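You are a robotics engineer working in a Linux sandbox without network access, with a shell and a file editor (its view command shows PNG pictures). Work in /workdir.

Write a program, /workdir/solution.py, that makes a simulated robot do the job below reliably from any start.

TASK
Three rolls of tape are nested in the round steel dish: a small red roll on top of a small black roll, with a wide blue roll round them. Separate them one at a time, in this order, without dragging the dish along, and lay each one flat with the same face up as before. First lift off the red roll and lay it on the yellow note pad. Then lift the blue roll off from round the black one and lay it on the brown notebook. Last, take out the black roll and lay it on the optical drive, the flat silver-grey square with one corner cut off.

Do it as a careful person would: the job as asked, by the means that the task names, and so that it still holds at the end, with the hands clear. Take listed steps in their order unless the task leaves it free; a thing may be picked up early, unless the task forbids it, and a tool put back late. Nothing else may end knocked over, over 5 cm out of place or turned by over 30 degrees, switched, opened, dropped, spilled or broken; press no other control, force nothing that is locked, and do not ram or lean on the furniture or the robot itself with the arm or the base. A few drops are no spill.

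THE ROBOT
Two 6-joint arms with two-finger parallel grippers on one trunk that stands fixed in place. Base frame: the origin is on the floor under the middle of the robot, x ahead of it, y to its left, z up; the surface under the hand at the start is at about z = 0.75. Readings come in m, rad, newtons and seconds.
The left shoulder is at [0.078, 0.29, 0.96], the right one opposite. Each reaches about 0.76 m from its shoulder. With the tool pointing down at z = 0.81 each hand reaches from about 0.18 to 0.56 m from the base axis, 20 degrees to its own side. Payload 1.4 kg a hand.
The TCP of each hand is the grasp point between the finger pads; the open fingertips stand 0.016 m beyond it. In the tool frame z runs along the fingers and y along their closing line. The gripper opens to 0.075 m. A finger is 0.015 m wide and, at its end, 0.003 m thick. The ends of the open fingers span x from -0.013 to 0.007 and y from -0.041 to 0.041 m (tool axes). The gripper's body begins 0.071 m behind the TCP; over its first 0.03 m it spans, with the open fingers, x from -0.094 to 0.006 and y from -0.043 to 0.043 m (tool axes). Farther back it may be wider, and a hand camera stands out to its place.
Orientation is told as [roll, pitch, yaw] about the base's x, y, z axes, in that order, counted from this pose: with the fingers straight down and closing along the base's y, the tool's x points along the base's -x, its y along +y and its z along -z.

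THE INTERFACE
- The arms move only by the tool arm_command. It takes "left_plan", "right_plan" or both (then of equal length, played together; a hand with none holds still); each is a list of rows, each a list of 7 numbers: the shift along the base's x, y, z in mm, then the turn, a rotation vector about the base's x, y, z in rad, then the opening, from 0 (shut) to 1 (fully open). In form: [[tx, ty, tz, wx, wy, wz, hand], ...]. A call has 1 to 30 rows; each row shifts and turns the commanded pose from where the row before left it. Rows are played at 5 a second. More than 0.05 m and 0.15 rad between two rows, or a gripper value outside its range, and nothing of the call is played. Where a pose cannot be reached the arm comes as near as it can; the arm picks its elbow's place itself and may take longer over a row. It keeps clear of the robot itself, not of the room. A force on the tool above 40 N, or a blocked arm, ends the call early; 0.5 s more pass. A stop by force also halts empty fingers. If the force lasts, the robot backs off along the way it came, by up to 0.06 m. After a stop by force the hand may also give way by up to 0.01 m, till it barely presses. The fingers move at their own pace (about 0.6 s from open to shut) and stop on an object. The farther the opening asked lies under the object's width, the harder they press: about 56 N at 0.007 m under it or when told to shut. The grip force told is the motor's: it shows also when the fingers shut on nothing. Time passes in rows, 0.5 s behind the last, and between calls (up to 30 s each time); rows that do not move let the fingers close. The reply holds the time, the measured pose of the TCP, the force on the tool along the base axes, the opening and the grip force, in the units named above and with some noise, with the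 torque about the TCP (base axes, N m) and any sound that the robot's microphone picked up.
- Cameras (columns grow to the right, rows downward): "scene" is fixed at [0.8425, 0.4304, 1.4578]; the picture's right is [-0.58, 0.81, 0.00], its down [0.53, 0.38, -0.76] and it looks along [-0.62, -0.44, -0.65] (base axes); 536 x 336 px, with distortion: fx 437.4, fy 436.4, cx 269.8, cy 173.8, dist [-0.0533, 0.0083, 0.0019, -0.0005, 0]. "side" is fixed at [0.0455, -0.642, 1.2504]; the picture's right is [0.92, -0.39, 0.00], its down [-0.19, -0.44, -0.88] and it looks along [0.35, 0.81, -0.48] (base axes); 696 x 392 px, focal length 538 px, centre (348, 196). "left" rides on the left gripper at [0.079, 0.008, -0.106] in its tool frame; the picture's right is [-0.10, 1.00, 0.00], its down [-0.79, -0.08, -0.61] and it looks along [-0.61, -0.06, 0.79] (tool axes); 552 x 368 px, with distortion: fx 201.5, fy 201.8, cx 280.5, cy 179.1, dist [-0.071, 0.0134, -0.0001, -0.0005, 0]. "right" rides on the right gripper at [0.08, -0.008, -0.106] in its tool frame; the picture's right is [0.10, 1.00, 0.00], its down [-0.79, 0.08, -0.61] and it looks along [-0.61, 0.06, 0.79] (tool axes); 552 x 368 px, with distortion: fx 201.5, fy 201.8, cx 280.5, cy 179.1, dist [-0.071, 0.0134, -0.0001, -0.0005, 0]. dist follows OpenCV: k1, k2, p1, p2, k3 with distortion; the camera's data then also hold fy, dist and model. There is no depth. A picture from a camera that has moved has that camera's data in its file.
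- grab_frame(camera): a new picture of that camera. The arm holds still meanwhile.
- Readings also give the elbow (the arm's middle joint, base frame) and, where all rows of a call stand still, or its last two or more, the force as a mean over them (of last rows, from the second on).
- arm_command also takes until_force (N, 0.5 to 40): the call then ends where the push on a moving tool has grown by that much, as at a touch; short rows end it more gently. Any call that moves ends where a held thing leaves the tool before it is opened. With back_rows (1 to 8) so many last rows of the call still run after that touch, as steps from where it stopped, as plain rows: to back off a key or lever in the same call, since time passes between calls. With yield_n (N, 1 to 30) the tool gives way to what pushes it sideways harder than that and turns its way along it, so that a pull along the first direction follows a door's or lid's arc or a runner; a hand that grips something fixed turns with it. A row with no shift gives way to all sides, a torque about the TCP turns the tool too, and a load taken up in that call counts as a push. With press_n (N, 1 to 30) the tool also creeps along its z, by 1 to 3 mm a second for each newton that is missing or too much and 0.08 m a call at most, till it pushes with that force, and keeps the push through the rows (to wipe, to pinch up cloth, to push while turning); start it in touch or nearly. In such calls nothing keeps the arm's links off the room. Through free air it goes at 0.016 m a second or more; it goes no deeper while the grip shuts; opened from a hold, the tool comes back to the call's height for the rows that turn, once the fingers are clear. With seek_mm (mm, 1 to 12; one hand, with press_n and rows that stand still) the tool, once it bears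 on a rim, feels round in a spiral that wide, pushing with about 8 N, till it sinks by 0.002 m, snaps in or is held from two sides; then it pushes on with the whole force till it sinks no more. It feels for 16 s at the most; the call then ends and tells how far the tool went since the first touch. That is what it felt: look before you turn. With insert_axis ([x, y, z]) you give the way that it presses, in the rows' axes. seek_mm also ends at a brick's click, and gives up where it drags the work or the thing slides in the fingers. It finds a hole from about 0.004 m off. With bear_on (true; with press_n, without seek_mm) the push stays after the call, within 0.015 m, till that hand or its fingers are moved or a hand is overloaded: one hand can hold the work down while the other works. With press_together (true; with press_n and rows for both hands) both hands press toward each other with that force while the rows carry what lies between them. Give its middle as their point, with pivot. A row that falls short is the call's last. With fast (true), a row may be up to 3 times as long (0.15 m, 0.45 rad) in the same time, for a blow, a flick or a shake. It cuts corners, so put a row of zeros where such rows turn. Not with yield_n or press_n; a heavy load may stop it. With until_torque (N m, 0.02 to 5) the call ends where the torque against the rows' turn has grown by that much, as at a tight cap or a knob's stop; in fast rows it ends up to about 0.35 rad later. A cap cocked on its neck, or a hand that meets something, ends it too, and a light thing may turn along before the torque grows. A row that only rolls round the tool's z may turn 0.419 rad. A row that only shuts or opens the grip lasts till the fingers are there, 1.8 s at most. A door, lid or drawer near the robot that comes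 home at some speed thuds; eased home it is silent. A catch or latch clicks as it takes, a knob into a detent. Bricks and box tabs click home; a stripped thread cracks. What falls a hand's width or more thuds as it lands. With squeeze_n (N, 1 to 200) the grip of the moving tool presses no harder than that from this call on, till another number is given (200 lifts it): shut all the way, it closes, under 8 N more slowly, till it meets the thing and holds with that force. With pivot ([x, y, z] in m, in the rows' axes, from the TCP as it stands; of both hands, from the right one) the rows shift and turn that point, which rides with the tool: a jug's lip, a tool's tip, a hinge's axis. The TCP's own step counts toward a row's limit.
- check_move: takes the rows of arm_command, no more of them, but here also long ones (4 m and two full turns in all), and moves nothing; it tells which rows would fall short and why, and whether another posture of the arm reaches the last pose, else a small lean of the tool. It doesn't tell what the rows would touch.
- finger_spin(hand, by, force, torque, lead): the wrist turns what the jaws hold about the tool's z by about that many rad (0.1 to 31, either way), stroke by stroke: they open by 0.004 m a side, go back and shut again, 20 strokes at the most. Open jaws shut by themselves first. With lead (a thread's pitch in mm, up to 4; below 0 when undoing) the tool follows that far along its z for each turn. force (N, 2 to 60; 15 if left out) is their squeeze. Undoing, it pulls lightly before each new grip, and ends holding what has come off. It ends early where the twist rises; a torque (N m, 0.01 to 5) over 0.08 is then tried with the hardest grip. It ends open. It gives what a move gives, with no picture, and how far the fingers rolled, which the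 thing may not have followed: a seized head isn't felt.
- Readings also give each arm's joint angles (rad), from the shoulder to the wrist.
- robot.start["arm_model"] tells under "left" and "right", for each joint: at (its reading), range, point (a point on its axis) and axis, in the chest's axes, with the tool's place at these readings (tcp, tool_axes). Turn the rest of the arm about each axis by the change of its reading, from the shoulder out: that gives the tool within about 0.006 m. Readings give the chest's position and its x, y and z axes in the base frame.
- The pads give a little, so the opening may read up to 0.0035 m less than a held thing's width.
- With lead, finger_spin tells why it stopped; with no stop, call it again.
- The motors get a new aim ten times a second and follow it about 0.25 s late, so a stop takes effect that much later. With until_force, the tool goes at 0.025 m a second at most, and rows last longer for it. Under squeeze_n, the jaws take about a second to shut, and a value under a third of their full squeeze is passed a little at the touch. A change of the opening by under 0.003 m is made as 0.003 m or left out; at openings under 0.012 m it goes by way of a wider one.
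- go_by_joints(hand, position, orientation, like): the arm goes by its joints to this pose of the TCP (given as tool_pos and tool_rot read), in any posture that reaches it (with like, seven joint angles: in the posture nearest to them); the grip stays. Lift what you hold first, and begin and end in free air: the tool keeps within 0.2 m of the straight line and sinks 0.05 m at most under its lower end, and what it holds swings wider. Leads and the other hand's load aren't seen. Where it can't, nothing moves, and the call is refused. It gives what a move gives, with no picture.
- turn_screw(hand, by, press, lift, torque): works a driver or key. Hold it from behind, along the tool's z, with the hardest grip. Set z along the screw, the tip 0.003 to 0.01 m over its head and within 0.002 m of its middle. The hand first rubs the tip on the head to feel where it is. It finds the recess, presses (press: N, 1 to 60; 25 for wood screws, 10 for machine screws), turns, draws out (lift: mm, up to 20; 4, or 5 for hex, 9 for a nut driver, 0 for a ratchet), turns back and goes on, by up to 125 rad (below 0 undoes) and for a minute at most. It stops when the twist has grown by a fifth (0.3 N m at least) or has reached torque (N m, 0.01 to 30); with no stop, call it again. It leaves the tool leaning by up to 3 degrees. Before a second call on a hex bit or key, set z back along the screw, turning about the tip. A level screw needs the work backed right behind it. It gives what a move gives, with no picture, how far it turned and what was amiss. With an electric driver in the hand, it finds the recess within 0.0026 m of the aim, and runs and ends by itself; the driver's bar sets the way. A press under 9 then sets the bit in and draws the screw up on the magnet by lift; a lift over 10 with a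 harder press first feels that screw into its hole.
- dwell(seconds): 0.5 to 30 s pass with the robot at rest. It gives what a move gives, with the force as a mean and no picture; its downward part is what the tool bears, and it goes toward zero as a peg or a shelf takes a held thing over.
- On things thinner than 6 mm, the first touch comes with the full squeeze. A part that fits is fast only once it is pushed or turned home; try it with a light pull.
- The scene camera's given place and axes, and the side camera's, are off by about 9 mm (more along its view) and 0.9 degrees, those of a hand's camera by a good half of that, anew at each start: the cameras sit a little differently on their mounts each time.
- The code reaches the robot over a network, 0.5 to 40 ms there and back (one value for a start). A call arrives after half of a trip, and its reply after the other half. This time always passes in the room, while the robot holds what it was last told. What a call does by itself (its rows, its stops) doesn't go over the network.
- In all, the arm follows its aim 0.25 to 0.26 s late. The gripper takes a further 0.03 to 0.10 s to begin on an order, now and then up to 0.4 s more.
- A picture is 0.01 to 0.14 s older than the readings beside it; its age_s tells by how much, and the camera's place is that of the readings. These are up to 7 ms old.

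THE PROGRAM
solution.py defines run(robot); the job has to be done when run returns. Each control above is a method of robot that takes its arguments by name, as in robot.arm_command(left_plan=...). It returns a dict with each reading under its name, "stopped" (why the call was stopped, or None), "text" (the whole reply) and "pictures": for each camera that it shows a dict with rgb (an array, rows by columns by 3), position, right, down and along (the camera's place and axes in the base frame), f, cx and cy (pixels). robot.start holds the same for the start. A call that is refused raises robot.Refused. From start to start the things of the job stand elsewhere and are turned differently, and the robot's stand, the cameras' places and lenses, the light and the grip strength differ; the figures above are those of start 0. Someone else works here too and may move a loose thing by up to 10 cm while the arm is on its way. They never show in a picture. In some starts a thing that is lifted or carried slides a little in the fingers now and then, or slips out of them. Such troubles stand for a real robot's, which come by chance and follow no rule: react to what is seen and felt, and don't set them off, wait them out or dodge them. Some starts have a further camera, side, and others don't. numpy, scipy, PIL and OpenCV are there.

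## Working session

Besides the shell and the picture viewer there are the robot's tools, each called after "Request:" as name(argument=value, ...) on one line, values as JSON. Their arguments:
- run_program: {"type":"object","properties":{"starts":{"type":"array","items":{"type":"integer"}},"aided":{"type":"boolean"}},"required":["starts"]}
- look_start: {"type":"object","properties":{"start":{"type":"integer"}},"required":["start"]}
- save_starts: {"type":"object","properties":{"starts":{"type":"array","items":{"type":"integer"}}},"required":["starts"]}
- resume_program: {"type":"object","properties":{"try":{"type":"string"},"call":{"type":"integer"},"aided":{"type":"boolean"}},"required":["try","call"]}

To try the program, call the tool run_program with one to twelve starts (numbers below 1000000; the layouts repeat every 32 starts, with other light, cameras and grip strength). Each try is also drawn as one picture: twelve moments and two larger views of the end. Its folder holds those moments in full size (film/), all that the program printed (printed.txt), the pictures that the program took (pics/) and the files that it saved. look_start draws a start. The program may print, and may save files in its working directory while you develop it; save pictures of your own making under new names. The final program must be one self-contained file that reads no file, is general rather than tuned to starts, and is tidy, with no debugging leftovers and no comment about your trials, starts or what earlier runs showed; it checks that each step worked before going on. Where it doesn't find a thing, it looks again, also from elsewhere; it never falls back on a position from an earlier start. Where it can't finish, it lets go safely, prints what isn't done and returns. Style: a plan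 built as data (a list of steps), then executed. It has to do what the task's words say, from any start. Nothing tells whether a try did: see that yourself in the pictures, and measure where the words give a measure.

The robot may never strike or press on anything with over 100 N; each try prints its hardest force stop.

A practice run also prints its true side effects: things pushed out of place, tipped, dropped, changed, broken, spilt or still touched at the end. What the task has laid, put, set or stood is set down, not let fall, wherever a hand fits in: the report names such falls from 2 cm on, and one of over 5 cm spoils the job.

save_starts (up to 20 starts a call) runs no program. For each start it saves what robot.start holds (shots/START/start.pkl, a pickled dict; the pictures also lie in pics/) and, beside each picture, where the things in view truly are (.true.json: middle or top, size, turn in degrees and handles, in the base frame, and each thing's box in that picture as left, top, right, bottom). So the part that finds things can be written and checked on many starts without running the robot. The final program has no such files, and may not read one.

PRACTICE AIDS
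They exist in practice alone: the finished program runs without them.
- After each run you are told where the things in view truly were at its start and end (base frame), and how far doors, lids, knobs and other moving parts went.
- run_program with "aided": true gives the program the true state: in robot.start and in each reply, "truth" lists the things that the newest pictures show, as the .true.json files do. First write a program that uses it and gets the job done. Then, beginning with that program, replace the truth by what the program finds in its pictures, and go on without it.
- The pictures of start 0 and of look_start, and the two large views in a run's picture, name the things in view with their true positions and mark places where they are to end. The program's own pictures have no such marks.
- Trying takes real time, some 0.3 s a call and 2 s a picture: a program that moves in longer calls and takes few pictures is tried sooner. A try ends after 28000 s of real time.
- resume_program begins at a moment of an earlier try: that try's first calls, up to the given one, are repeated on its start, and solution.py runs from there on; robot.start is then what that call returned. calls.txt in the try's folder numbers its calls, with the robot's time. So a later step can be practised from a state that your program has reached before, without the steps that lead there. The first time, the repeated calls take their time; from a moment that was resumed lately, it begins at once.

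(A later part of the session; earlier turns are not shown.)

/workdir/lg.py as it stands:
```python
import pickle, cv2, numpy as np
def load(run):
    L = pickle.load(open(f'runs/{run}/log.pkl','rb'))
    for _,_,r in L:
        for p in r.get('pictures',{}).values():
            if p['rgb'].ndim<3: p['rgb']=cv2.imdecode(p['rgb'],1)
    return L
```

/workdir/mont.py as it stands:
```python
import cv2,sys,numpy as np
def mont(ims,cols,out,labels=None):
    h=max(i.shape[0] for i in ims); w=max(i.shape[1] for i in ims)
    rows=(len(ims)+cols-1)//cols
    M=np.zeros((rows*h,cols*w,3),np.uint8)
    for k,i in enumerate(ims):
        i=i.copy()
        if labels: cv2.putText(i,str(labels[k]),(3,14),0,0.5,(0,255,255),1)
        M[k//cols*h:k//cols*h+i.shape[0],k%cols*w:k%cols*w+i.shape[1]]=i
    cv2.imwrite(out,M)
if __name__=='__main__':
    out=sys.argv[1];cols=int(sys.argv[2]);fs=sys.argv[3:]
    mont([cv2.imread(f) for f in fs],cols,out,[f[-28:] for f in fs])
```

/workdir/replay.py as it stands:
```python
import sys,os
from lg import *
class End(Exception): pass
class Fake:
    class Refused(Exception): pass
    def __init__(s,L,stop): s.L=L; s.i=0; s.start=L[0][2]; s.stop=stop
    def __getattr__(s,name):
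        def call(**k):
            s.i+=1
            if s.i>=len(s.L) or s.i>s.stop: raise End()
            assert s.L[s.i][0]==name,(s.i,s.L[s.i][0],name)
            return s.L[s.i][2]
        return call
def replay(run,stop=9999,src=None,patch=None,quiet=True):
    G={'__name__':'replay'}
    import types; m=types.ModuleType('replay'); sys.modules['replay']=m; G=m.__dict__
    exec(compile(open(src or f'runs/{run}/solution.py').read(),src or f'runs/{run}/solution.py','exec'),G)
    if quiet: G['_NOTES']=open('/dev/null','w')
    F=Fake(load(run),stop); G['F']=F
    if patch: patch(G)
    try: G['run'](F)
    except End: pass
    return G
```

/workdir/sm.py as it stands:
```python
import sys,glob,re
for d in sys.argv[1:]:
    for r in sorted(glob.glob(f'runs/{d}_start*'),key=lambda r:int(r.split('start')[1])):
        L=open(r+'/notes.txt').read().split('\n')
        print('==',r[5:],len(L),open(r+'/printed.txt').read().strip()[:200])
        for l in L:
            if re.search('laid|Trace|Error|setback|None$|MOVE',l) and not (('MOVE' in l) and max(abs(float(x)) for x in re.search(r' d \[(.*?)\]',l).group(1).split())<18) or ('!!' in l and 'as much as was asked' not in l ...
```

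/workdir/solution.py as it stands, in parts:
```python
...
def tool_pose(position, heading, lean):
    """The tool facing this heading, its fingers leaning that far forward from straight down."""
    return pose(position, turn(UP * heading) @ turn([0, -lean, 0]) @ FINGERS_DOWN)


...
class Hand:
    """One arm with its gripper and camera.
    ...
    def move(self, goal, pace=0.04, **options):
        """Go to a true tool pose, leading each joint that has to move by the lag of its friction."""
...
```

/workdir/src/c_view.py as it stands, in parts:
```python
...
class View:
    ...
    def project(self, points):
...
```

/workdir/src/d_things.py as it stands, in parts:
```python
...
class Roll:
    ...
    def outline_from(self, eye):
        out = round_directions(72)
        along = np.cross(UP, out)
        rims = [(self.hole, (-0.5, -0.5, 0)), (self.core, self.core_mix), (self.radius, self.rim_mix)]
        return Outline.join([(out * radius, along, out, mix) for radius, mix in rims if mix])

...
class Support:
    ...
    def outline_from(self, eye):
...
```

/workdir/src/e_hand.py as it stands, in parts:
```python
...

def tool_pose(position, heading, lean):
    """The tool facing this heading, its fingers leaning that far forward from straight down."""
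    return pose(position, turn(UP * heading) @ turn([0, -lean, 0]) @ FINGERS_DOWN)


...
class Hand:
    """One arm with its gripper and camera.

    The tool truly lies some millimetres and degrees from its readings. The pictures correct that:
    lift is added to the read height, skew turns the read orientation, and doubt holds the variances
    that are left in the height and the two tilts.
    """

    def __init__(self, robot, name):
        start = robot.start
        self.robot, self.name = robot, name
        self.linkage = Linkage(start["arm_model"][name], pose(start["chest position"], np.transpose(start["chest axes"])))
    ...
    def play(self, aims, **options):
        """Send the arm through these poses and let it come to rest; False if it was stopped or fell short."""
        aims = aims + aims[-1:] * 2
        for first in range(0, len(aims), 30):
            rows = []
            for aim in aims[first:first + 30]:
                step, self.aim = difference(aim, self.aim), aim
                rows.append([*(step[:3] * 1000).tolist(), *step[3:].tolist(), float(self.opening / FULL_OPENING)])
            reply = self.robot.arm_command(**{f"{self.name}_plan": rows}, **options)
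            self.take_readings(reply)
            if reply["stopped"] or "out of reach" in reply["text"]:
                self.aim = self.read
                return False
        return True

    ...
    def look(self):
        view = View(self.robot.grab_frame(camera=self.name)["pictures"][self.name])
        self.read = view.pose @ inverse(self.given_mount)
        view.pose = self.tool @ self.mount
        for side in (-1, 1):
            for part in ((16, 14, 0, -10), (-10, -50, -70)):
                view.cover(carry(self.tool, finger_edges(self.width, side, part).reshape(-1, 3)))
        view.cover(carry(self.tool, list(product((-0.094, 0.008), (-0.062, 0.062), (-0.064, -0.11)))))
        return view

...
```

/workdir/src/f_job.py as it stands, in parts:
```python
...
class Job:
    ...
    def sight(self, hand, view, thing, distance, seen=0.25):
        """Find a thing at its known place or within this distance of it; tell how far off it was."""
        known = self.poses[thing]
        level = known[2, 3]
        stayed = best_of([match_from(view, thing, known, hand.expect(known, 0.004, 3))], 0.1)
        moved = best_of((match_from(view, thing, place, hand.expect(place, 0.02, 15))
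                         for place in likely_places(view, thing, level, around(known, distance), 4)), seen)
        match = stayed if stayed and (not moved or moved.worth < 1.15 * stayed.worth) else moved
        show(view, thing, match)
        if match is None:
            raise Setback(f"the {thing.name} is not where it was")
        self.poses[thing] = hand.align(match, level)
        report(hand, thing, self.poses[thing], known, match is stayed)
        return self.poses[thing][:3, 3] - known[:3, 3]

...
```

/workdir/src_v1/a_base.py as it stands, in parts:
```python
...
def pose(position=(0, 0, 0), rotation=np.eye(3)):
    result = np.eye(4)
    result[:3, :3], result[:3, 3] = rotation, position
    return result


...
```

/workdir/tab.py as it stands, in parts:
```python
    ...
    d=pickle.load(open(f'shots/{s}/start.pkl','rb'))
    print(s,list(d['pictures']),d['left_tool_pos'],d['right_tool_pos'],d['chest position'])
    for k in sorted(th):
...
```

Request:
run_program(starts=[3,5,8,9,10,11,12,13,14,15,16,17], aided=true)

```text
start 3: the program ran to its end; ended at 101 s after 70 calls; force stops 0; side effects: masking tape is still touched; picture: runs/009_start3/film.png
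truly, at the start (base frame, m): insulating tape middle [0.35, 0.017, 0.792], turned -90.0 degrees; sticky notes middle [0.457, -0.177, 0.755], turned -47.0 degrees; masking tape middle [0.35, 0.017, 0.776], turned -90.0 degrees; brown notebook middle [0.543, 0.021, 0.753], turned -65.0 degrees; insulating tape middle [0.35, 0.017, 0.773], turned -90.0 degrees; optical drive middle [0.338, 0.213, 0.756], turned 103.0 degrees; steel parts dish middle [0.35, 0.017, 0.771], turned -90.0 degrees; brown notebook cover middle [0.543, 0.02, 0.758], turned to -0.0 degrees (shut 0.0, open 180.0); cross head screwdriver middle [0.717, 0.257, 0.758], turned -102.0 degrees
truly, at the end (base frame, m): insulating tape middle [0.457, -0.178, 0.769], turned -121.0 degrees; sticky notes middle [0.457, -0.177, 0.755], turned -47.0 degrees; masking tape middle [0.103, 0.535, 0.931], turned 74.0 degrees; brown notebook middle [0.543, 0.021, 0.753], turned -65.0 degrees; insulating tape middle [0.35, 0.017, 0.773], turned -90.0 degrees; optical drive middle [0.338, 0.213, 0.756], turned 103.0 degrees
truly, parts that move: brown notebook cover turns from 0 (shut) to 180 (open) degrees: -0 at the start, -0 to -0 on the way, -0 at the end; green notebook cover turns from 0 (shut) to 180 (open) degrees: -0 at the start, -0 to -0 on the way, -0 at the end
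Not done: the blue roll is not in the hand

start 5: the program ran to its end; ended at 158 s after 117 calls; force stops 0; side effects: none; picture: runs/009_start5/film.png
truly, at the start (base frame, m): insulating tape middle [0.35, -0.131, 0.792], turned -90.0 degrees; sticky notes middle [0.47, -0.397, 0.755], turned 6.0 degrees; masking tape middle [0.35, -0.131, 0.776], turned -90.0 degrees; brown notebook middle [0.537, -0.112, 0.753], turned 160.0 degrees; insulating tape middle [0.35, -0.131, 0.773], turned -90.0 degrees; optical drive middle [0.538, 0.1, 0.756], turned 50.0 degrees; steel parts dish middle [0.35, -0.131, 0.771], turned -90.0 degrees; brown notebook cover middle [0.537, -0.112, 0.758], turned to -0.0 degrees (shut 0.0, open 180.0); green notebook cover middle [0.689, -0.336, 0.757], turned to -0.0 degrees (shut 0.0, open 180.0); green notebook middle [0.689, -0.335, 0.753], turned -94.0 degrees
truly, at the end (base frame, m): insulating tape middle [0.471, -0.398, 0.769], turned -134.0 degrees; sticky notes middle [0.47, -0.397, 0.755], turned 6.0 degrees; masking tape middle [0.536, -0.115, 0.771], turned -98.0 degrees; brown notebook middle [0.537, -0.112, 0.753], turned 160.0 degrees; insulating tape middle [0.539, 0.102, 0.772], turned -55.0 degrees; optical drive middle [0.538, 0.1, 0.756], turned 50.0 degrees
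truly, parts that move: brown notebook cover turns from 0 (shut) to 180 (open) degrees: -0 at the start, -0 to -0 on the way, -0 at the end; green notebook cover turns from 0 (shut) to 180 (open) degrees: -0 at the start, -0 to -0 on the way, -0 at the end

start 8: the program ran to its end; ended at 100 s after 82 calls; force stops 0; side effects: masking tape is still touched; picture: runs/009_start8/film.png
truly, at the start (base frame, m): insulating tape middle [0.47, -0.04, 0.792], turned -90.0 degrees; sticky notes middle [0.407, -0.195, 0.755], turned 91.0 degrees; masking tape middle [0.47, -0.04, 0.776], turned -90.0 degrees; brown notebook middle [0.64, -0.04, 0.753], turned 0.0 degrees; insulating tape middle [0.47, -0.04, 0.773], turned -90.0 degrees; optical drive middle [0.481, 0.262, 0.756], turned -154.0 degrees; steel parts dish middle [0.47, -0.04, 0.771], turned -90.0 degrees; brown notebook cover middle [0.64, -0.04, 0.758], turned to -0.0 degrees (shut 0.0, open 180.0)
truly, at the end (base frame, m): insulating tape middle [0.409, -0.194, 0.769], turned -106.0 degrees; sticky notes middle [0.407, -0.195, 0.755], turned 91.0 degrees; masking tape middle [0.176, -0.594, 0.94], turned 123.0 degrees; brown notebook middle [0.64, -0.04, 0.753], turned 0.0 degrees; insulating tape middle [0.468, -0.042, 0.773], turned -88.0 degrees; optical drive middle [0.481, 0.262, 0.756], turned -154.0 degrees
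truly, parts that move: brown notebook cover turns from 0 (shut) to 180 (open) degrees: -0 at the start, -0 to -0 on the way, -0 at the end; green notebook cover turns from 0 (shut) to 180 (open) degrees: -0 at the start, -0 to -0 on the way, -0 at the end
Not done: the brown notebook is not where it was

start 9: the program ran to its end; ended at 170 s after 129 calls; force stops 0; side effects: none; picture: runs/009_start9/film.png
truly, at the start (base frame, m): insulating tape middle [0.45, -0.054, 0.792], turned -90.0 degrees; sticky notes middle [0.516, -0.244, 0.755], turned -99.0 degrees; masking tape middle [0.45, -0.054, 0.776], turned -90.0 degrees; brown notebook middle [0.642, -0.169, 0.753], turned 16.0 degrees; insulating tape middle [0.45, -0.054, 0.773], turned -90.0 degrees; optical drive middle [0.474, 0.16, 0.756], turned 20.0 degrees; steel parts dish middle [0.45, -0.054, 0.771], turned -90.0 degrees; brown notebook cover middle [0.642, -0.169, 0.758], turned to -0.0 degrees (shut 0.0, open 180.0)
truly, at the end (base frame, m): insulating tape middle [0.517, -0.246, 0.769], turned -116.0 degrees; sticky notes middle [0.516, -0.244, 0.755], turned -99.0 degrees; masking tape middle [0.642, -0.17, 0.771], turned -110.0 degrees; brown notebook middle [0.642, -0.169, 0.753], turned 16.0 degrees; insulating tape middle [0.473, 0.161, 0.772], turned -66.0 degrees; optical drive middle [0.474, 0.16, 0.756], turned 20.0 degrees
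truly, parts that move: brown notebook cover turns from 0 (shut) to 180 (open) degrees: -0 at the start, -0 to -0 on the way, -0 at the end; green notebook cover turns from 0 (shut) to 180 (open) degrees: -0 at the start, -0 to -0 on the way, -0 at the end

start 10: the program ran to its end; ended at 153 s after 112 calls; force stops 0; side effects: none; picture: runs/009_start10/film.png
truly, at the start (base frame, m): insulating tape middle [0.4, -0.004, 0.792], turned -90.0 degrees; sticky notes middle [0.515, -0.274, 0.755], turned 53.0 degrees; masking tape middle [0.4, -0.004, 0.776], turned -90.0 degrees; brown notebook middle [0.587, -0.045, 0.753], turned 91.0 degrees; insulating tape middle [0.4, -0.004, 0.773], turned -90.0 degrees; optical drive middle [0.381, 0.232, 0.756], turned -141.0 degrees; steel parts dish middle [0.4, -0.004, 0.771], turned -90.0 degrees; brown notebook cover middle [0.587, -0.045, 0.758], turned to -0.0 degrees (shut 0.0, open 180.0); usb charger middle [0.754, -0.088, 0.764], turned 124.0 degrees
truly, at the end (base frame, m): insulating tape middle [0.517, -0.273, 0.769], turned -129.0 degrees; sticky notes middle [0.515, -0.274, 0.755], turned 53.0 degrees; masking tape middle [0.587, -0.045, 0.771], turned -135.0 degrees; brown notebook middle [0.587, -0.045, 0.753], turned 91.0 degrees; insulating tape middle [0.385, 0.229, 0.772], turned -60.0 degrees; optical drive middle [0.381, 0.232, 0.756], turned -141.0 degrees
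truly, parts that move: brown notebook cover turns from 0 (shut) to 180 (open) degrees: -0 at the start, -0 to -0 on the way, -0 at the end; green notebook cover turns from 0 (shut) to 180 (open) degrees: -0 at the start, -0 to -0 on the way, -0 at the end

start 11: the program ran to its end; ended at 83 s after 67 calls; force stops 1, the hardest at 40 N; side effects: masking tape is still touched; picture: runs/009_start11/film.png
truly, at the start (base frame, m): insulating tape middle [0.4, -0.04, 0.792], turned -90.0 degrees; sticky notes middle [0.398, -0.305, 0.755], turned 18.0 degrees; masking tape middle [0.4, -0.04, 0.776], turned -90.0 degrees; brown notebook middle [0.585, -0.011, 0.753], turned 125.0 degrees; insulating tape middle [0.4, -0.04, 0.773], turned -90.0 degrees; optical drive middle [0.384, 0.239, 0.756], turned -79.0 degrees; steel parts dish middle [0.4, -0.04, 0.771], turned -90.0 degrees; brown notebook cover middle [0.585, -0.011, 0.758], turned to -0.0 degrees (shut 0.0, open 180.0)
truly, at the end (base frame, m): insulating tape middle [0.398, -0.306, 0.769], turned -133.0 degrees; sticky notes middle [0.398, -0.305, 0.755], turned 19.0 degrees; masking tape middle [0.189, -0.576, 0.961], turned 107.0 degrees; brown notebook middle [0.585, -0.011, 0.753], turned 125.0 degrees; insulating tape middle [0.399, -0.041, 0.773], turned -89.0 degrees; optical drive middle [0.384, 0.239, 0.756], turned -79.0 degrees
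truly, parts that move: brown notebook cover turns from 0 (shut) to 180 (open) degrees: -0 at the start, -0 to -0 on the way, -0 at the end; green notebook cover turns from 0 (shut) to 180 (open) degrees: -0 at the start, -0 to -0 on the way, -0 at the end
Not done: the brown notebook is not where it was

start 12: the program ran to its end; ended at 96 s after 72 calls; force stops 0; side effects: masking tape tipped; masking tape is still touched; picture: runs/009_start12/film.png
truly, at the start (base frame, m): insulating tape middle [0.511, -0.09, 0.792], turned -90.0 degrees; sticky notes middle [0.483, -0.318, 0.755], turned 80.0 degrees; masking tape middle [0.511, -0.09, 0.776], turned -90.0 degrees; brown notebook middle [0.681, -0.09, 0.753], turned 0.0 degrees; insulating tape middle [0.511, -0.09, 0.773], turned -90.0 degrees; optical drive middle [0.643, 0.116, 0.756], turned 36.0 degrees; steel parts dish middle [0.511, -0.09, 0.771], turned -90.0 degrees; brown notebook cover middle [0.681, -0.09, 0.758], turned to -0.0 degrees (shut 0.0, open 180.0)
truly, at the end (base frame, m): insulating tape middle [0.484, -0.318, 0.769], turned -117.0 degrees; sticky notes middle [0.483, -0.318, 0.755], turned 80.0 degrees; masking tape middle [0.093, -0.545, 0.939], turned 129.0 degrees; brown notebook middle [0.681, -0.09, 0.753], turned 0.0 degrees; insulating tape middle [0.508, -0.091, 0.773], turned -92.0 degrees; optical drive middle [0.643, 0.116, 0.756], turned 36.0 degrees
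truly, parts that move: brown notebook cover turns from 0 (shut) to 180 (open) degrees: -0 at the start, -0 to -0 on the way, -0 at the end; green notebook cover turns from 0 (shut) to 180 (open) degrees: -0 at the start, -0 to -0 on the way, -0 at the end
Not done: the brown notebook is not where it was

start 13: the program ran to its end; ended at 86 s after 66 calls; force stops 0; side effects: none; picture: runs/009_start13/film.png
truly, at the start (base frame, m): insulating tape middle [0.45, -0.144, 0.792], turned -90.0 degrees; sticky notes middle [0.447, -0.376, 0.755], turned -123.0 degrees; masking tape middle [0.45, -0.144, 0.776], turned -90.0 degrees; brown notebook middle [0.649, -0.126, 0.753], turned -128.0 degrees; insulating tape middle [0.45, -0.144, 0.773], turned -90.0 degrees; optical drive middle [0.553, 0.148, 0.756], turned -63.0 degrees; steel parts dish middle [0.45, -0.144, 0.771], turned -90.0 degrees; brown notebook cover middle [0.649, -0.127, 0.758], turned to -0.0 degrees (shut 0.0, open 180.0)
truly, at the end (base frame, m): insulating tape middle [0.449, -0.378, 0.769], turned -124.0 degrees; sticky notes middle [0.447, -0.376, 0.755], turned -123.0 degrees; masking tape middle [0.445, -0.148, 0.776], turned -82.0 degrees; brown notebook middle [0.649, -0.126, 0.753], turned -128.0 degrees; insulating tape middle [0.447, -0.145, 0.773], turned -89.0 degrees; optical drive middle [0.553, 0.148, 0.756], turned -63.0 degrees
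truly, parts that move: brown notebook cover turns from 0 (shut) to 180 (open) degrees: -0 at the start, -0 to -0 on the way, -0 at the end; green notebook cover turns from 0 (shut) to 180 (open) degrees: -0 at the start, -0 to -0 on the way, -0 at the end
Not done: lift stopped

start 14: the program ran to its end; ended at 102 s after 84 calls; force stops 0; side effects: masking tape is still touched; picture: runs/009_start14/film.png
truly, at the start (base frame, m): insulating tape middle [0.4, -0.082, 0.792], turned -90.0 degrees; sticky notes middle [0.45, -0.226, 0.755], turned -49.0 degrees; masking tape middle [0.4, -0.082, 0.776], turned -90.0 degrees; brown notebook middle [0.595, -0.112, 0.753], turned 89.0 degrees; insulating tape middle [0.4, -0.082, 0.773], turned -90.0 degrees; optical drive middle [0.561, 0.086, 0.756], turned -4.0 degrees; steel parts dish middle [0.4, -0.082, 0.771], turned -90.0 degrees; brown notebook cover middle [0.595, -0.112, 0.758], turned to -0.0 degrees (shut 0.0, open 180.0)
truly, at the end (base frame, m): insulating tape middle [0.451, -0.226, 0.769], turned -112.0 degrees; sticky notes middle [0.45, -0.226, 0.755], turned -49.0 degrees; masking tape middle [0.173, -0.584, 0.942], turned 119.0 degrees; brown notebook middle [0.595, -0.112, 0.753], turned 89.0 degrees; insulating tape middle [0.4, -0.082, 0.773], turned -90.0 degrees; optical drive middle [0.561, 0.086, 0.756], turned -4.0 degrees
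truly, parts that move: brown notebook cover turns from 0 (shut) to 180 (open) degrees: -0 at the start, -0 to -0 on the way, -0 at the end; green notebook cover turns from 0 (shut) to 180 (open) degrees: -0 at the start, -0 to -0 on the way, -0 at the end
Not done: the brown notebook is not where it was

start 15: the program ran to its end; ended at 85 s after 67 calls; force stops 0; side effects: masking tape is still touched; picture: runs/009_start15/film.png
truly, at the start (base frame, m): insulating tape middle [0.4, -0.006, 0.792], turned -90.0 degrees; sticky notes middle [0.521, -0.221, 0.755], turned 97.0 degrees; masking tape middle [0.4, -0.006, 0.776], turned -90.0 degrees; brown notebook middle [0.581, -0.047, 0.753], turned -129.0 degrees; insulating tape middle [0.4, -0.006, 0.773], turned -90.0 degrees; optical drive middle [0.439, 0.218, 0.756], turned -95.0 degrees; steel parts dish middle [0.4, -0.006, 0.771], turned -90.0 degrees; brown notebook cover middle [0.581, -0.048, 0.758], turned to -0.0 degrees (shut 0.0, open 180.0)
truly, at the end (base frame, m): insulating tape middle [0.516, -0.223, 0.769], turned -121.0 degrees; sticky notes middle [0.521, -0.221, 0.755], turned 97.0 degrees; masking tape middle [0.173, -0.583, 0.94], turned 112.0 degrees; brown notebook middle [0.581, -0.047, 0.753], turned -129.0 degrees; insulating tape middle [0.4, -0.006, 0.773], turned -90.0 degrees; optical drive middle [0.439, 0.218, 0.756], turned -95.0 degrees
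truly, parts that move: brown notebook cover turns from 0 (shut) to 180 (open) degrees: -0 at the start, -0 to -0 on the way, -0 at the end; green notebook cover turns from 0 (shut) to 180 (open) degrees: -0 at the start, -0 to -0 on the way, -0 at the end
Not done: the brown notebook is not where it was

start 16: the program ran to its end; ended at 106 s after 74 calls; force stops 0; side effects: masking tape is still touched; picture: runs/009_start16/film.png
truly, at the start (base frame, m): insulating tape middle [0.393, 0.01, 0.792], turned -90.0 degrees; sticky notes middle [0.52, -0.265, 0.755], turned 160.0 degrees; masking tape middle [0.393, 0.01, 0.776], turned -90.0 degrees; brown notebook middle [0.533, 0.003, 0.753], turned 179.0 degrees; insulating tape middle [0.393, 0.01, 0.773], turned -90.0 degrees; optical drive middle [0.527, 0.268, 0.756], turned 133.0 degrees; steel parts dish middle [0.393, 0.01, 0.771], turned -90.0 degrees; brown notebook cover middle [0.533, 0.003, 0.758], turned to -0.0 degrees (shut 0.0, open 180.0)
truly, at the end (base frame, m): insulating tape middle [0.521, -0.266, 0.769], turned -129.0 degrees; sticky notes middle [0.52, -0.265, 0.755], turned 160.0 degrees; masking tape middle [0.107, 0.532, 0.944], turned 72.0 degrees; brown notebook middle [0.533, 0.003, 0.753], turned 179.0 degrees; insulating tape middle [0.393, 0.01, 0.773], turned -90.0 degrees; optical drive middle [0.527, 0.268, 0.756], turned 133.0 degrees
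truly, parts that move: brown notebook cover turns from 0 (shut) to 180 (open) degrees: -0 at the start, -0 to -0 on the way, -0 at the end; green notebook cover turns from 0 (shut) to 180 (open) degrees: -0 at the start, -0 to -0 on the way, -0 at the end
Not done: the brown notebook is not where it was

start 17: the program ran to its end; ended at 98 s after 78 calls; force stops 0; side effects: masking tape is still touched; picture: runs/009_start17/film.png
truly, at the start (base frame, m): insulating tape middle [0.4, -0.262, 0.792], turned -90.0 degrees; sticky notes middle [0.463, -0.517, 0.755], turned -99.0 degrees; masking tape middle [0.4, -0.262, 0.776], turned -90.0 degrees; brown notebook middle [0.548, -0.282, 0.753], turned 5.0 degrees; insulating tape middle [0.4, -0.262, 0.773], turned -90.0 degrees; optical drive middle [0.539, -0.093, 0.756], turned -9.0 degrees; steel parts dish middle [0.4, -0.262, 0.771], turned -90.0 degrees; brown notebook cover middle [0.548, -0.282, 0.758], turned to -0.0 degrees (shut 0.0, open 180.0)
truly, at the end (base frame, m): insulating tape middle [0.464, -0.519, 0.769], turned -125.0 degrees; sticky notes middle [0.463, -0.517, 0.755], turned -99.0 degrees; masking tape middle [0.174, -0.598, 0.942], turned 140.0 degrees; brown notebook middle [0.548, -0.282, 0.753], turned 5.0 degrees; insulating tape middle [0.4, -0.262, 0.773], turned -90.0 degrees; optical drive middle [0.539, -0.093, 0.756], turned -9.0 degrees
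truly, parts that move: brown notebook cover turns from 0 (shut) to 180 (open) degrees: -0 at the start, -0 to -0 on the way, -0 at the end; green notebook cover turns from 0 (shut) to 180 (open) degrees: -0 at the start, -0 to -0 on the way, -0 at the end
Not done: the brown notebook is not where it was
```

```bash
cd /workdir; python3 sm.py 009
```

```text
== 009_start3 58 Not done: the blue roll is not in the hand
   14     at [0.347, 0.023, 0.802] MOVE d [-24.87  11.78] err [-2.9  6.2] lift -6.8 skew [-1.54  0.86] sd [1.6 0.9 0.9]
   42 laid [-0.22 -2.3  19.  ]
   62   see blue roll None
== 009_start5 120 
   39 laid [ 0.73  0.8  19.  ]
   74 laid [-2.08 -1.81 25.  ]
   114 laid [ 1.89  1.5  19.  ]
== 009_start8 72 Not done: the brown notebook is not where it was
   42 laid [ 1.36  0.46 19.  ]
   75   see brown notebook None
== 009_start9 129 
   42 laid [ 0.08 -2.27 19.  ]
   92 laid [ 1.72 -0.13 25.  ]
   127 laid [-2.05  1.82 19.  ]
== 009_start10 120 
   14     at [0.398, -0.001, 0.802] MOVE d [-23.85  -2.43] err [-2.1  2.8] lift -4.4 skew [-1.46 -0.55] sd [1.3 0.8 0.9]
   44 laid [ 1.41 -0.05 19.  ]
   77 laid [ 1.19 -0.28 25.  ]
   110 laid [ 1.94 -0.98 19.  ]
== 009_start11 70 Not done: the brown notebook is not where it was
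   14     at [0.395, -0.025, 0.802] MOVE d [-34.93 -10.85] err [-5.  14.5] lift -7.9 skew [-2.81  1.72] sd [1.2 1.1 1.1]
   38 laid [ 0.93 -1.3  19.  ]
   59   see brown notebook None
   64    !! 75.6 ['stops so far: 1, the hardest at 40 N', 'stopped in row 3 (right hand): the force on the tool passed its limit at 40 N (the readings are from after the stop); the commanded pose is now the measured one']
   65    !! 82.1 ['stops so far: 1, the hardest at 40 N']
   66    !! 83.4 ['stops so far: 1, the hardest at 40 N']
== 009_start12 63 Not done: the brown notebook is not where it was
   43 laid [ 0.25 -0.36 19.  ]
   64   see brown notebook None
== 009_start13 59 Not done: lift stopped
   44 laid [ 2.51 -0.83 19.  ]
   58    !! 75.3 ['stopped in row 11 (right hand): the held thing left the tool; the commanded pose is now the measured one']
== 009_start14 75 Not done: the brown notebook is not where it was
   43 laid [ 0.76 -0.33 19.  ]
   77   see brown notebook None
== 009_start15 64 Not done: the brown notebook is not where it was
   43 laid [-0.16 -1.91 19.  ]
   60   see brown notebook None
== 009_start16 64 Not done: the brown notebook is not where it was
   14     at [0.392, 0.007, 0.802] MOVE d [-30.06   2.8 ] err [-0.7 -3.1] lift -2.6 skew [-0.   -1.63] sd [1.3 0.9 0.8]
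   44 laid [ 1.31 -0.42 19.  ]
   66   see brown notebook None
== 009_start17 75 Not done: the brown notebook is not where it was
   40 laid [ 0.71  0.62 19.  ]
   71   see brown notebook None
```

```bash
cd /workdir; cat > dbg.py <<'E'
from replay import *
from mont import mont
import sys
ims=[]
for a in sys.argv[1:]:
    run,n=a.split(':'); n=int(n); out=[]
    def patch(G):
        mf=G['match_from']
        def m(view,thing,guess,cov,prior=None):
            r=mf(view,thing,guess,cov,prior)
            if G['F'].i==n: out.append((view,thing,guess,r))
            return r
        G['match_from']=m
    G=replay(run,n,patch=patch)
    th=out[-1][1]; out=[o for o in out if o[1] is th]; view=out[0][0]
    im=cv2.resize((view.rgb[...,::-1]*(.75+.25*view.free[...,None])).astype(np.uint8),None,fx=1.2,fy=1.2)
    for col,f in (((0,0,255),out[0][2]),((0,255,0),out[0][3].pose)):
        for p in view.project(G['carry'](f,th.outline_from(G['UP']).points)): cv2.circle(im,tuple(np.round((p+.5)*1.2-.5).astype(int).tolist()),0,col,-1)
    ims.append(im); print(a,[np.round([r.seen,r.agreement,r.colours],2).tolist() for *_,r in out])
mont(ims,2 if len(ims)<5 else 3,'v/m.png')
E
python3 dbg.py 009_start8:75 009_start11:59 009_start12:64 009_start14:77 009_start15:60 009_start16:66 009_start17:71 009_start3:62 | grep -v "Not done"
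```

```text
009_start8:75 [[1.0, 0.08, -0.16], [0.15, 0.0, 0.59], [0.15, 0.0, 0.58], [0.22, 0.12, 0.56], [0.22, 0.1, 0.56]]
009_start11:59 [[0.37, 0.06, 0.15], [0.24, 0.07, 0.67], [0.16, 0.15, 0.75], [0.41, 0.12, 0.41], [0.21, 0.05, 0.66]]
009_start12:64 [[0.61, 0.81, 0.27], [0.37, 0.1, 0.69], [0.34, 0.1, 0.66], [0.61, 0.83, 0.27], [0.34, 0.1, 0.49]]
009_start14:77 [[0.24, 0.28, 0.5], [0.26, 0.11, 0.75], [0.15, 0.13, 0.83], [0.05, 0.41, 0.8], [0.02, 0.38, 0.84]]
009_start15:60 [[0.53, 0.02, 0.11], [0.25, 0.83, 0.76], [0.15, 0.22, 0.86], [0.16, 0.05, 0.8], [0.24, 0.28, 0.69]]
009_start16:66 [[0.49, 0.29, -0.07], [0.44, 0.64, 0.69], [0.34, 0.08, 0.56], [0.24, 0.77, 0.88], [0.34, 0.09, 0.44]]
009_start17:71 [[0.47, 0.8, 0.34], [0.26, 0.18, 0.69], [0.37, 0.28, 0.51], [0.27, 0.1, 0.66], [0.06, 0.12, 0.78]]
009_start3:62 [[0.75, 0.34, 0.33], [0.71, 0.07, -0.01], [0.77, 0.29, 0.22], [0.68, 0.07, -0.03], [0.75, 0.35, 0.35], [0.74, 0.23, 0.26], [0.75, 0.38, 0.41]]
```

View /workdir/v/m.png

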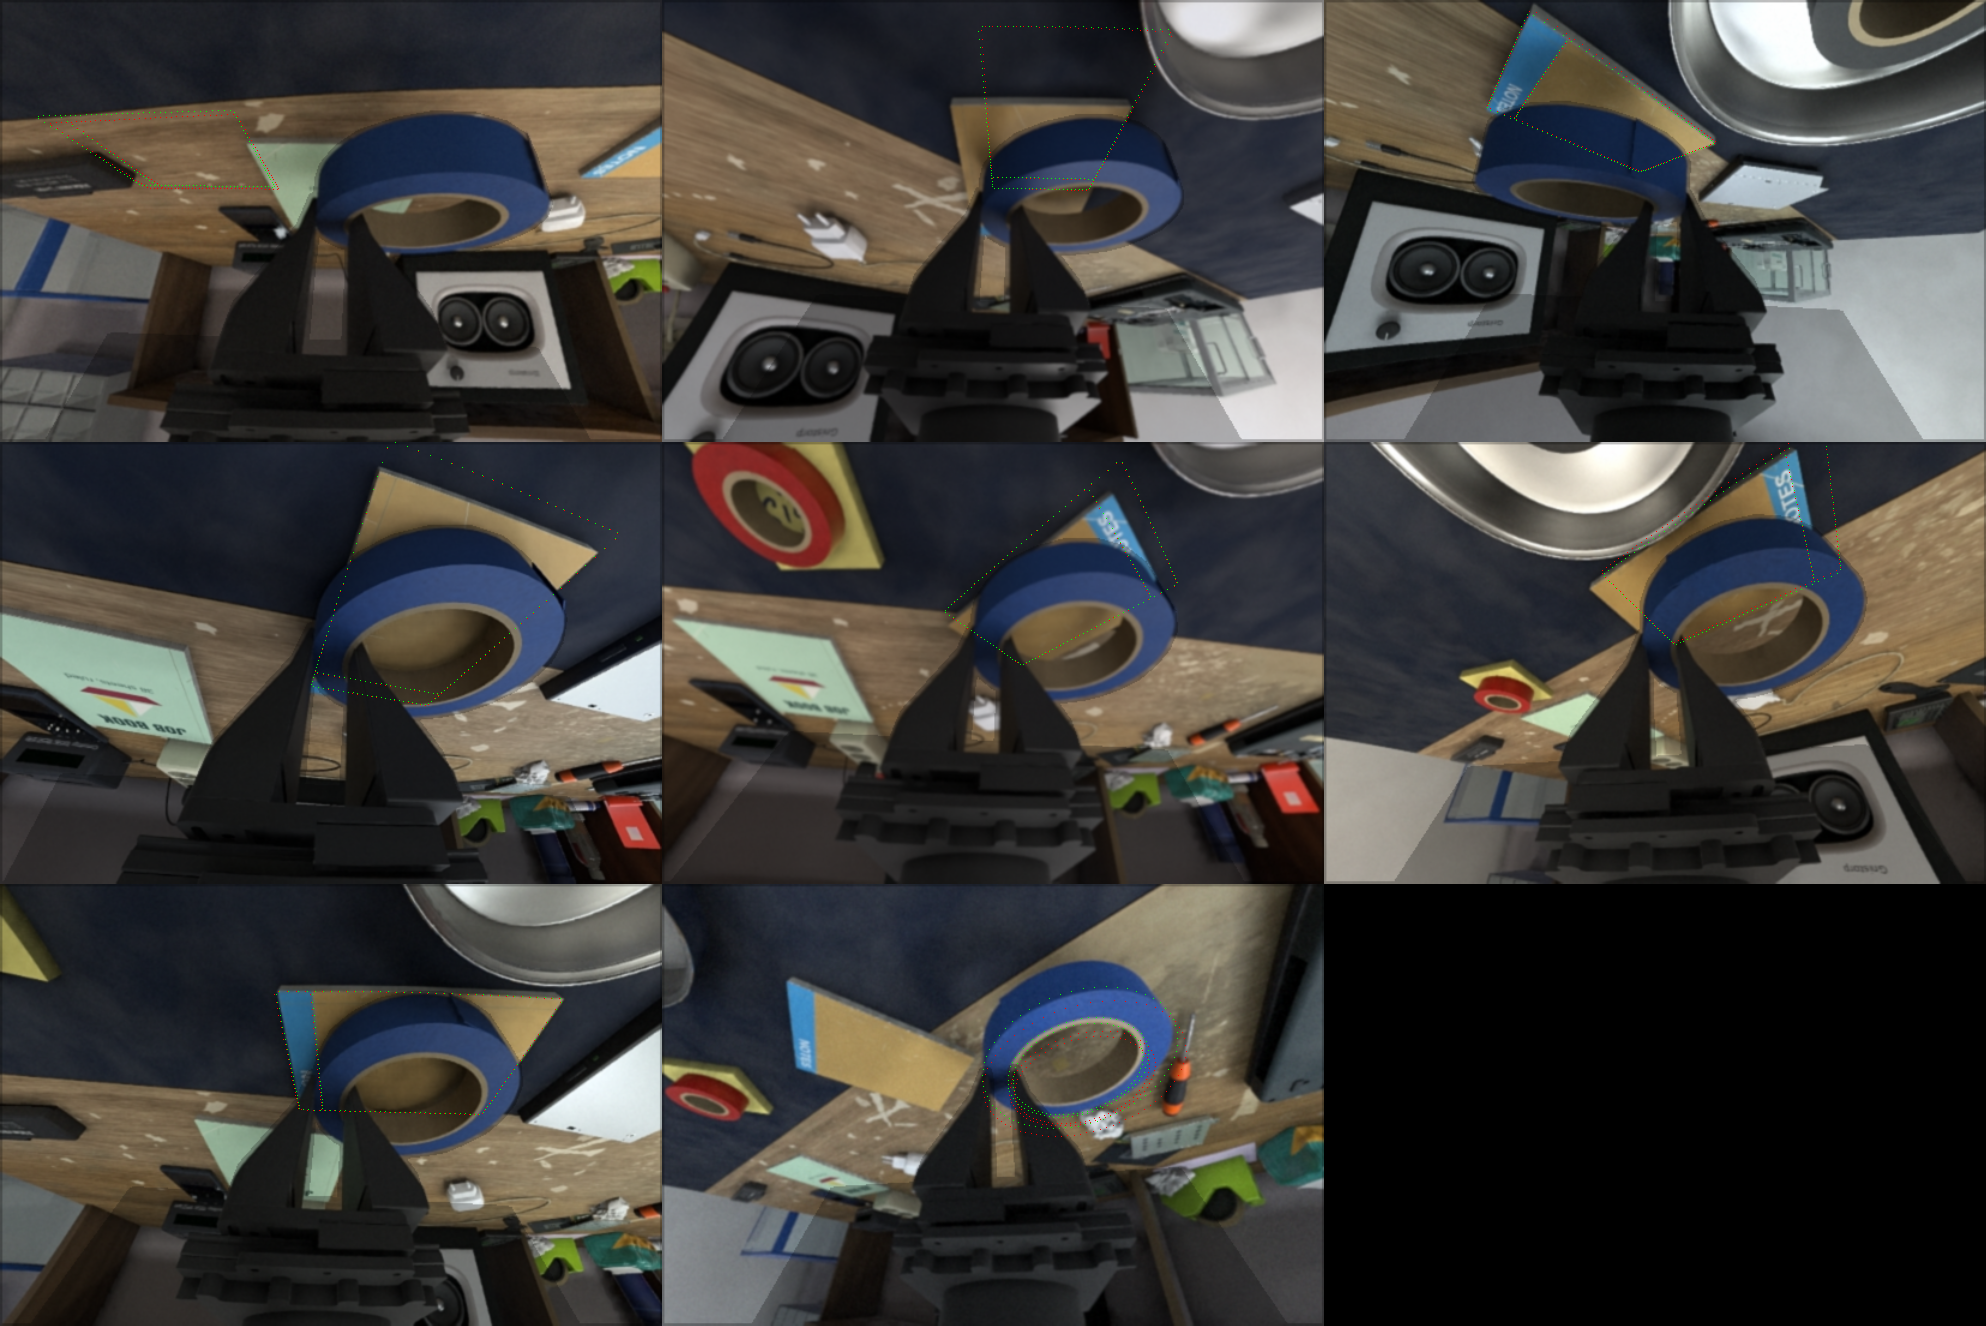

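```bash
cd /workdir; for s in 8 11 14 15 16; do echo == $s; grep -A1 "see brown" runs/009_start$s/notes.txt | grep -v '^--' | cut -c1-140; done; python3 dbg.py 009_start8:71 009_start11:57 009_start15:58 009_start16:64 | grep -v "Not done"
```

```text
== 8
75   see brown notebook None
== 11
57   see brown notebook [1.   0.94 0.78]
57     at [0.58, 0.009, 0.758] stay d [-0.11  3.3 ] err [-4.6 19.7] lift -9.7 skew [-3.29  3.06] sd [1.1 0.3 0.3]
59   see brown notebook None
64    !! 75.6 ['stops so far: 1, the hardest at 40 N', 'stopped in row 3 (right hand): the force on the tool passed its limit at 40 N (the r
== 14
65   see brown notebook [1.   0.96 0.94]
65     at [0.59, -0.112, 0.758] stay d [ 4.92 -3.35] err [-5.4 -0.4] lift -1.8 skew [-0.89  0.58] sd [0.7 0.4 0.2]
67   see brown notebook [0.24 0.49 0.68]
67     at [0.59, -0.112, 0.758] stay d [0.46 0.5 ] err [-5.   0.1] lift -2.6 skew [-1.14  0.5 ] sd [1.7 0.8 0.8]
72   see brown notebook [0.23 0.43 0.53]
72     at [0.59, -0.111, 0.758] stay d [-0.03  0.5 ] err [-5.   0.6] lift -2.8 skew [-1.2   0.49] sd [1.7 0.8 0.9]
77   see brown notebook None
== 15
58   see brown notebook [1.   0.91 0.88]
58     at [0.57, -0.048, 0.758] stay d [-6.56 -1.96] err [-11.4  -0.7] lift -4.0 skew [-1.38  0.85] sd [1.4 0.3 0.4]
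60   see brown notebook None
== 16
64   see brown notebook [1.   0.92 0.79]
64     at [0.531, -0.001, 0.758] stay d [5.44 1.45] err [-2. -4.] lift -7.0 skew [1.88 4.12] sd [1.2 0.3 0.5]
66   see brown notebook None
009_start8:71 [[0.74, 0.87, 0.6], [0.74, 0.87, 0.6], [0.74, 0.87, 0.6], [0.71, 0.35, 0.34], [0.74, 0.87, 0.6], [0.74, 0.87, 0.6], [0.74, 0.87, 0.6]]
009_start11:57 [[1.0, 0.94, 0.78], [1.0, 0.94, 0.78], [1.0, 0.44, 0.39], [1.0, 0.63, 0.35], [1.0, 0.42, 0.23]]
009_start15:58 [[1.0, 0.91, 0.88], [1.0, 0.92, 0.88], [0.95, 0.56, 0.54], [1.0, 0.46, 0.5], [1.0, 0.66, 0.35]]
009_start16:64 [[1.0, 0.92, 0.79], [1.0, 0.92, 0.79], [1.0, 0.42, 0.46], [0.9, 0.47, 0.42], [1.0, 0.11, 0.21]]
```

```bash
cd /workdir; python3 - <<'E'
from replay import *
np.set_printoptions(precision=3,suppress=True,linewidth=200)
for run,ns in (('009_start11',range(55,63)),('009_start15',range(57,63))):
    L=load(run)
    for n in ns:
        name,k,r=L[n]
        if name=='arm_command': print(n,len(k['right_plan']),np.sum(k['right_plan'],0)[:6],np.array(r['right_tool_pos']),r['right_tool_rot'],r['clock'])
        elif name=='grab_frame':
            p=list(r['pictures'].values())[0]; print(n,k,np.array(p['position']),np.array(p['along']),p.get('age_s'),[(t['centre'],t['yaw']) for t in r['truth'] if t['name']=='brown notebook'])
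def patch(G):
    s0=G['search']
    def s(v,t,l):
        m=s0(v,t,l); print(t.name,m.pose[:3,3],m.seen,m.agreement,m.colours); return m
    G['search']=s
G=replay('009_start8',13,patch=patch)
from mont import mont
L=load('009_start11');L8=load('009_start8')
mont([list(l[n][2]['pictures'].values())[0]['rgb'][...,::-1].copy() for l,n in ((L,57),(L,59),(L,63),(L8,11))],2,'v/m.png')
E
```

```text
55 {'camera': 'right'} [ 0.333 -0.154  0.888] [ 0.664  0.624 -0.413] 0.044 [([0.585, -0.011, 0.753], 125.0)]
56 9 [ 50.484 106.588  -4.61   -0.016  -0.007   0.249] [0.476 0.032 0.838] [-0.022, -0.503, 0.93] 70.0
57 {'camera': 'right'} [ 0.407 -0.068  0.892] [ 0.513  0.759 -0.401] 0.025 [([0.585, -0.011, 0.753], 125.0)]
58 10 [120.963 -71.341   1.212   0.023   0.02   -0.394] [ 0.594 -0.032  0.845] [0.01, -0.517, 0.541] 72.8
59 {'camera': 'right'} [ 0.494 -0.102  0.898] [ 0.753  0.533 -0.386] 0.027 [([0.585, -0.011, 0.753], 125.0)]
61 {'camera': 'scene'} [ 1.061 -0.298  1.867] [-0.556  0.198 -0.807] 0.092 [([0.585, -0.011, 0.753], 125.0)]
62 {'camera': 'left'} [0.164 0.497 1.065] [-0.253  0.555 -0.792] 0.03 [([0.585, -0.011, 0.753], 125.0)]
57 7 [38.831 75.236 -4.885  0.006  0.    -0.392] [0.466 0.038 0.838] [0.025, -0.295, 0.331] 72.4
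58 {'camera': 'right'} [ 0.368 -0.006  0.916] [ 0.742  0.338 -0.579] 0.023 [([0.581, -0.047, 0.753], -129.0)]
59 11 [  96.465 -134.473    1.51     0.001    0.015   -0.396] [ 0.557 -0.094  0.829] [0.005, -0.257, -0.059] 75.3
60 {'camera': 'right'} [ 0.452 -0.096  0.911] [ 0.792  0.015 -0.61 ] 0.015 [([0.581, -0.047, 0.753], -129.0)]
62 {'camera': 'scene'} [ 0.852 -0.451  1.385] [-0.564  0.493 -0.663] 0.045 [([0.581, -0.047, 0.753], -129.0)]
red roll [ 0.47 -0.03  0.8 ] 1.0 0.8329280353753548 0.86092913
blue roll [ 0.47 -0.03  0.79] 1.0 0.7955505025008094 0.69933486
yellow note pad [ 0.41 -0.18  0.76] 1.0 0.9570336983192729 0.9742569
brown notebook [ 0.66 -0.47  0.76] 0.6162790697674418 0.474969186546426 0.48288146
optical drive [0.48 0.27 0.76] 1.0 0.8922951057580378 0.9834286
```

View /workdir/v/m.png

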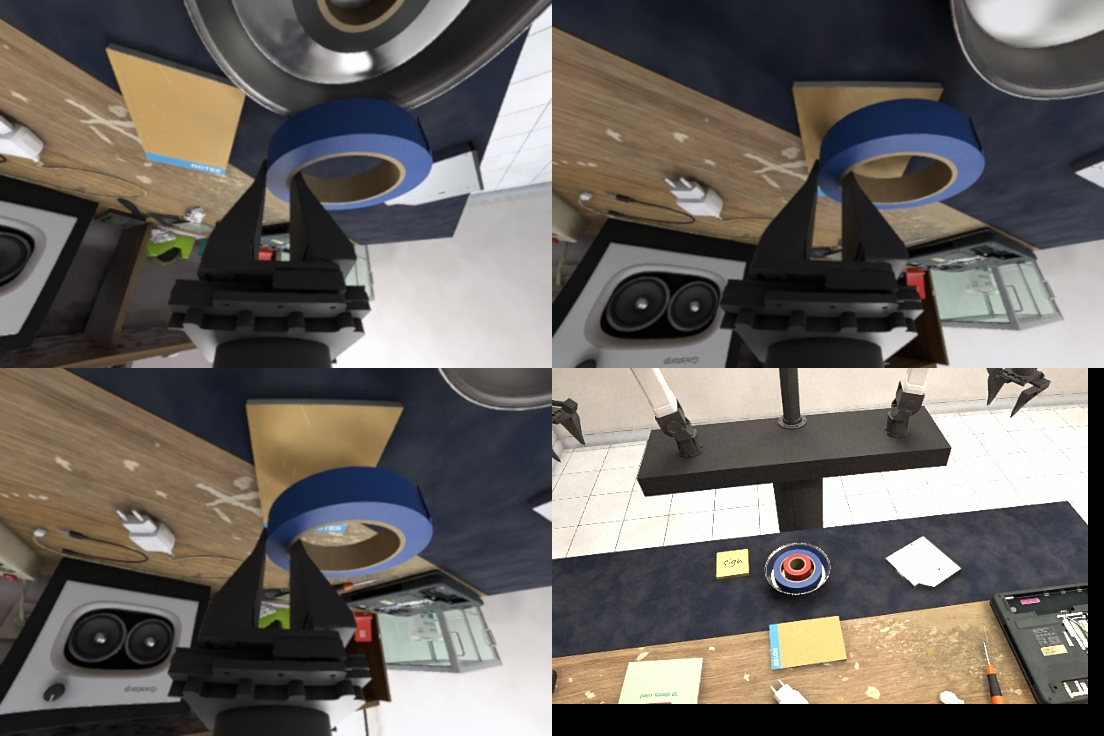

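```bash
cd /workdir; python3 - <<'E'
from lg import *
np.set_printoptions(precision=4,suppress=True,linewidth=200)
L=load('009_start11')
for n in (58,59,60,63,64):
    name,k,r=L[n]
    if name!='grab_frame': print(n,np.array(r['right_tool_pos']),r['right_tool_rot'],r['clock'],r['right_force'],r['right_joint angles'])
    else:
        p=list(r['pictures'].values())[0]; print(n,k,np.array(p['position']),np.array(p['along']),p.get('age_s'),r['text'][:200])
E
cat src/[a-e]_*.py > solution.py; cat >> solution.py <<'E'
def run(robot):
    h = Hand(robot, 'right'); l = Hand(robot, 'left')
    l.move(tool_pose([0.13, 0.57, 0.96], 2.0, 0), pace=0.045)
    def g():
        p = robot.grab_frame(camera='right')['pictures']['right']
        return cv2.cvtColor(p['rgb'], cv2.COLOR_RGB2GRAY), p
    def d(a, b):
        f = cv2.calcOpticalFlowFarneback(a[0], b[0], None, 0.5, 5, 25, 5, 7, 1.5, 0)[20:150]
        return '%.1f/%.1f' % (np.percentile(np.linalg.norm(f, axis=2), 80), 1000 * np.linalg.norm(np.subtract(a[1]['position'], b[1]['position'])))
    A, B, C = tool_pose([0.42, 0.03, 0.87], 0.9, 0.5), tool_pose([0.58, -0.04, 0.86], 0.5, 0.5), tool_pose([0.40, -0.3, 0.87], 0., 0.3)
    for i, (goal, pace) in enumerate([(A, .04), (B, .025), (A, .025), (B, .025), (C, .04), (A, .04), (B, .015), (C, .025), (B, .04), (A, .015), (C, .04), (A, .025)]):
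        h.move(goal, pace)
        ims = [g(), g(), g()]
        robot.dwell(seconds=0.5); ims.append(g())
        robot.dwell(seconds=1.5); ims.append(g())
        print(i, [d(x, ims[-1]) for x in ims[:-1]], [x[1]['age_s'] for x in ims])
E
```

```text
58 [ 0.5939 -0.0317  0.8453] [0.01, -0.517, 0.541] 72.8 [-14.7, -7.5, -1.7] [0.456, 1.201, 0.0, 0.529, 0.897, 1.518, -0.075]
59 {'camera': 'right'} [ 0.4943 -0.1018  0.8977] [ 0.7529  0.5329 -0.3862] 0.027 taken
60 [ 0.5943 -0.0326  0.842 ] [0.012, -0.508, 0.539] 74.5 [-9.8, -4.5, -1.8] [0.456, 1.225, 0.0, 0.49, 0.922, 1.518, -0.075]
63 {'camera': 'right'} [ 0.4946 -0.1025  0.8956] [ 0.7502  0.5305 -0.3947] 0.05 taken
64 [ 0.576  -0.0424  0.8393] [0.019, -0.417, 0.536] 75.6 [8.1, 4.2, -2.8] [0.454, 1.237, 0.0, 0.452, 1.037, 1.518, -0.075]
```

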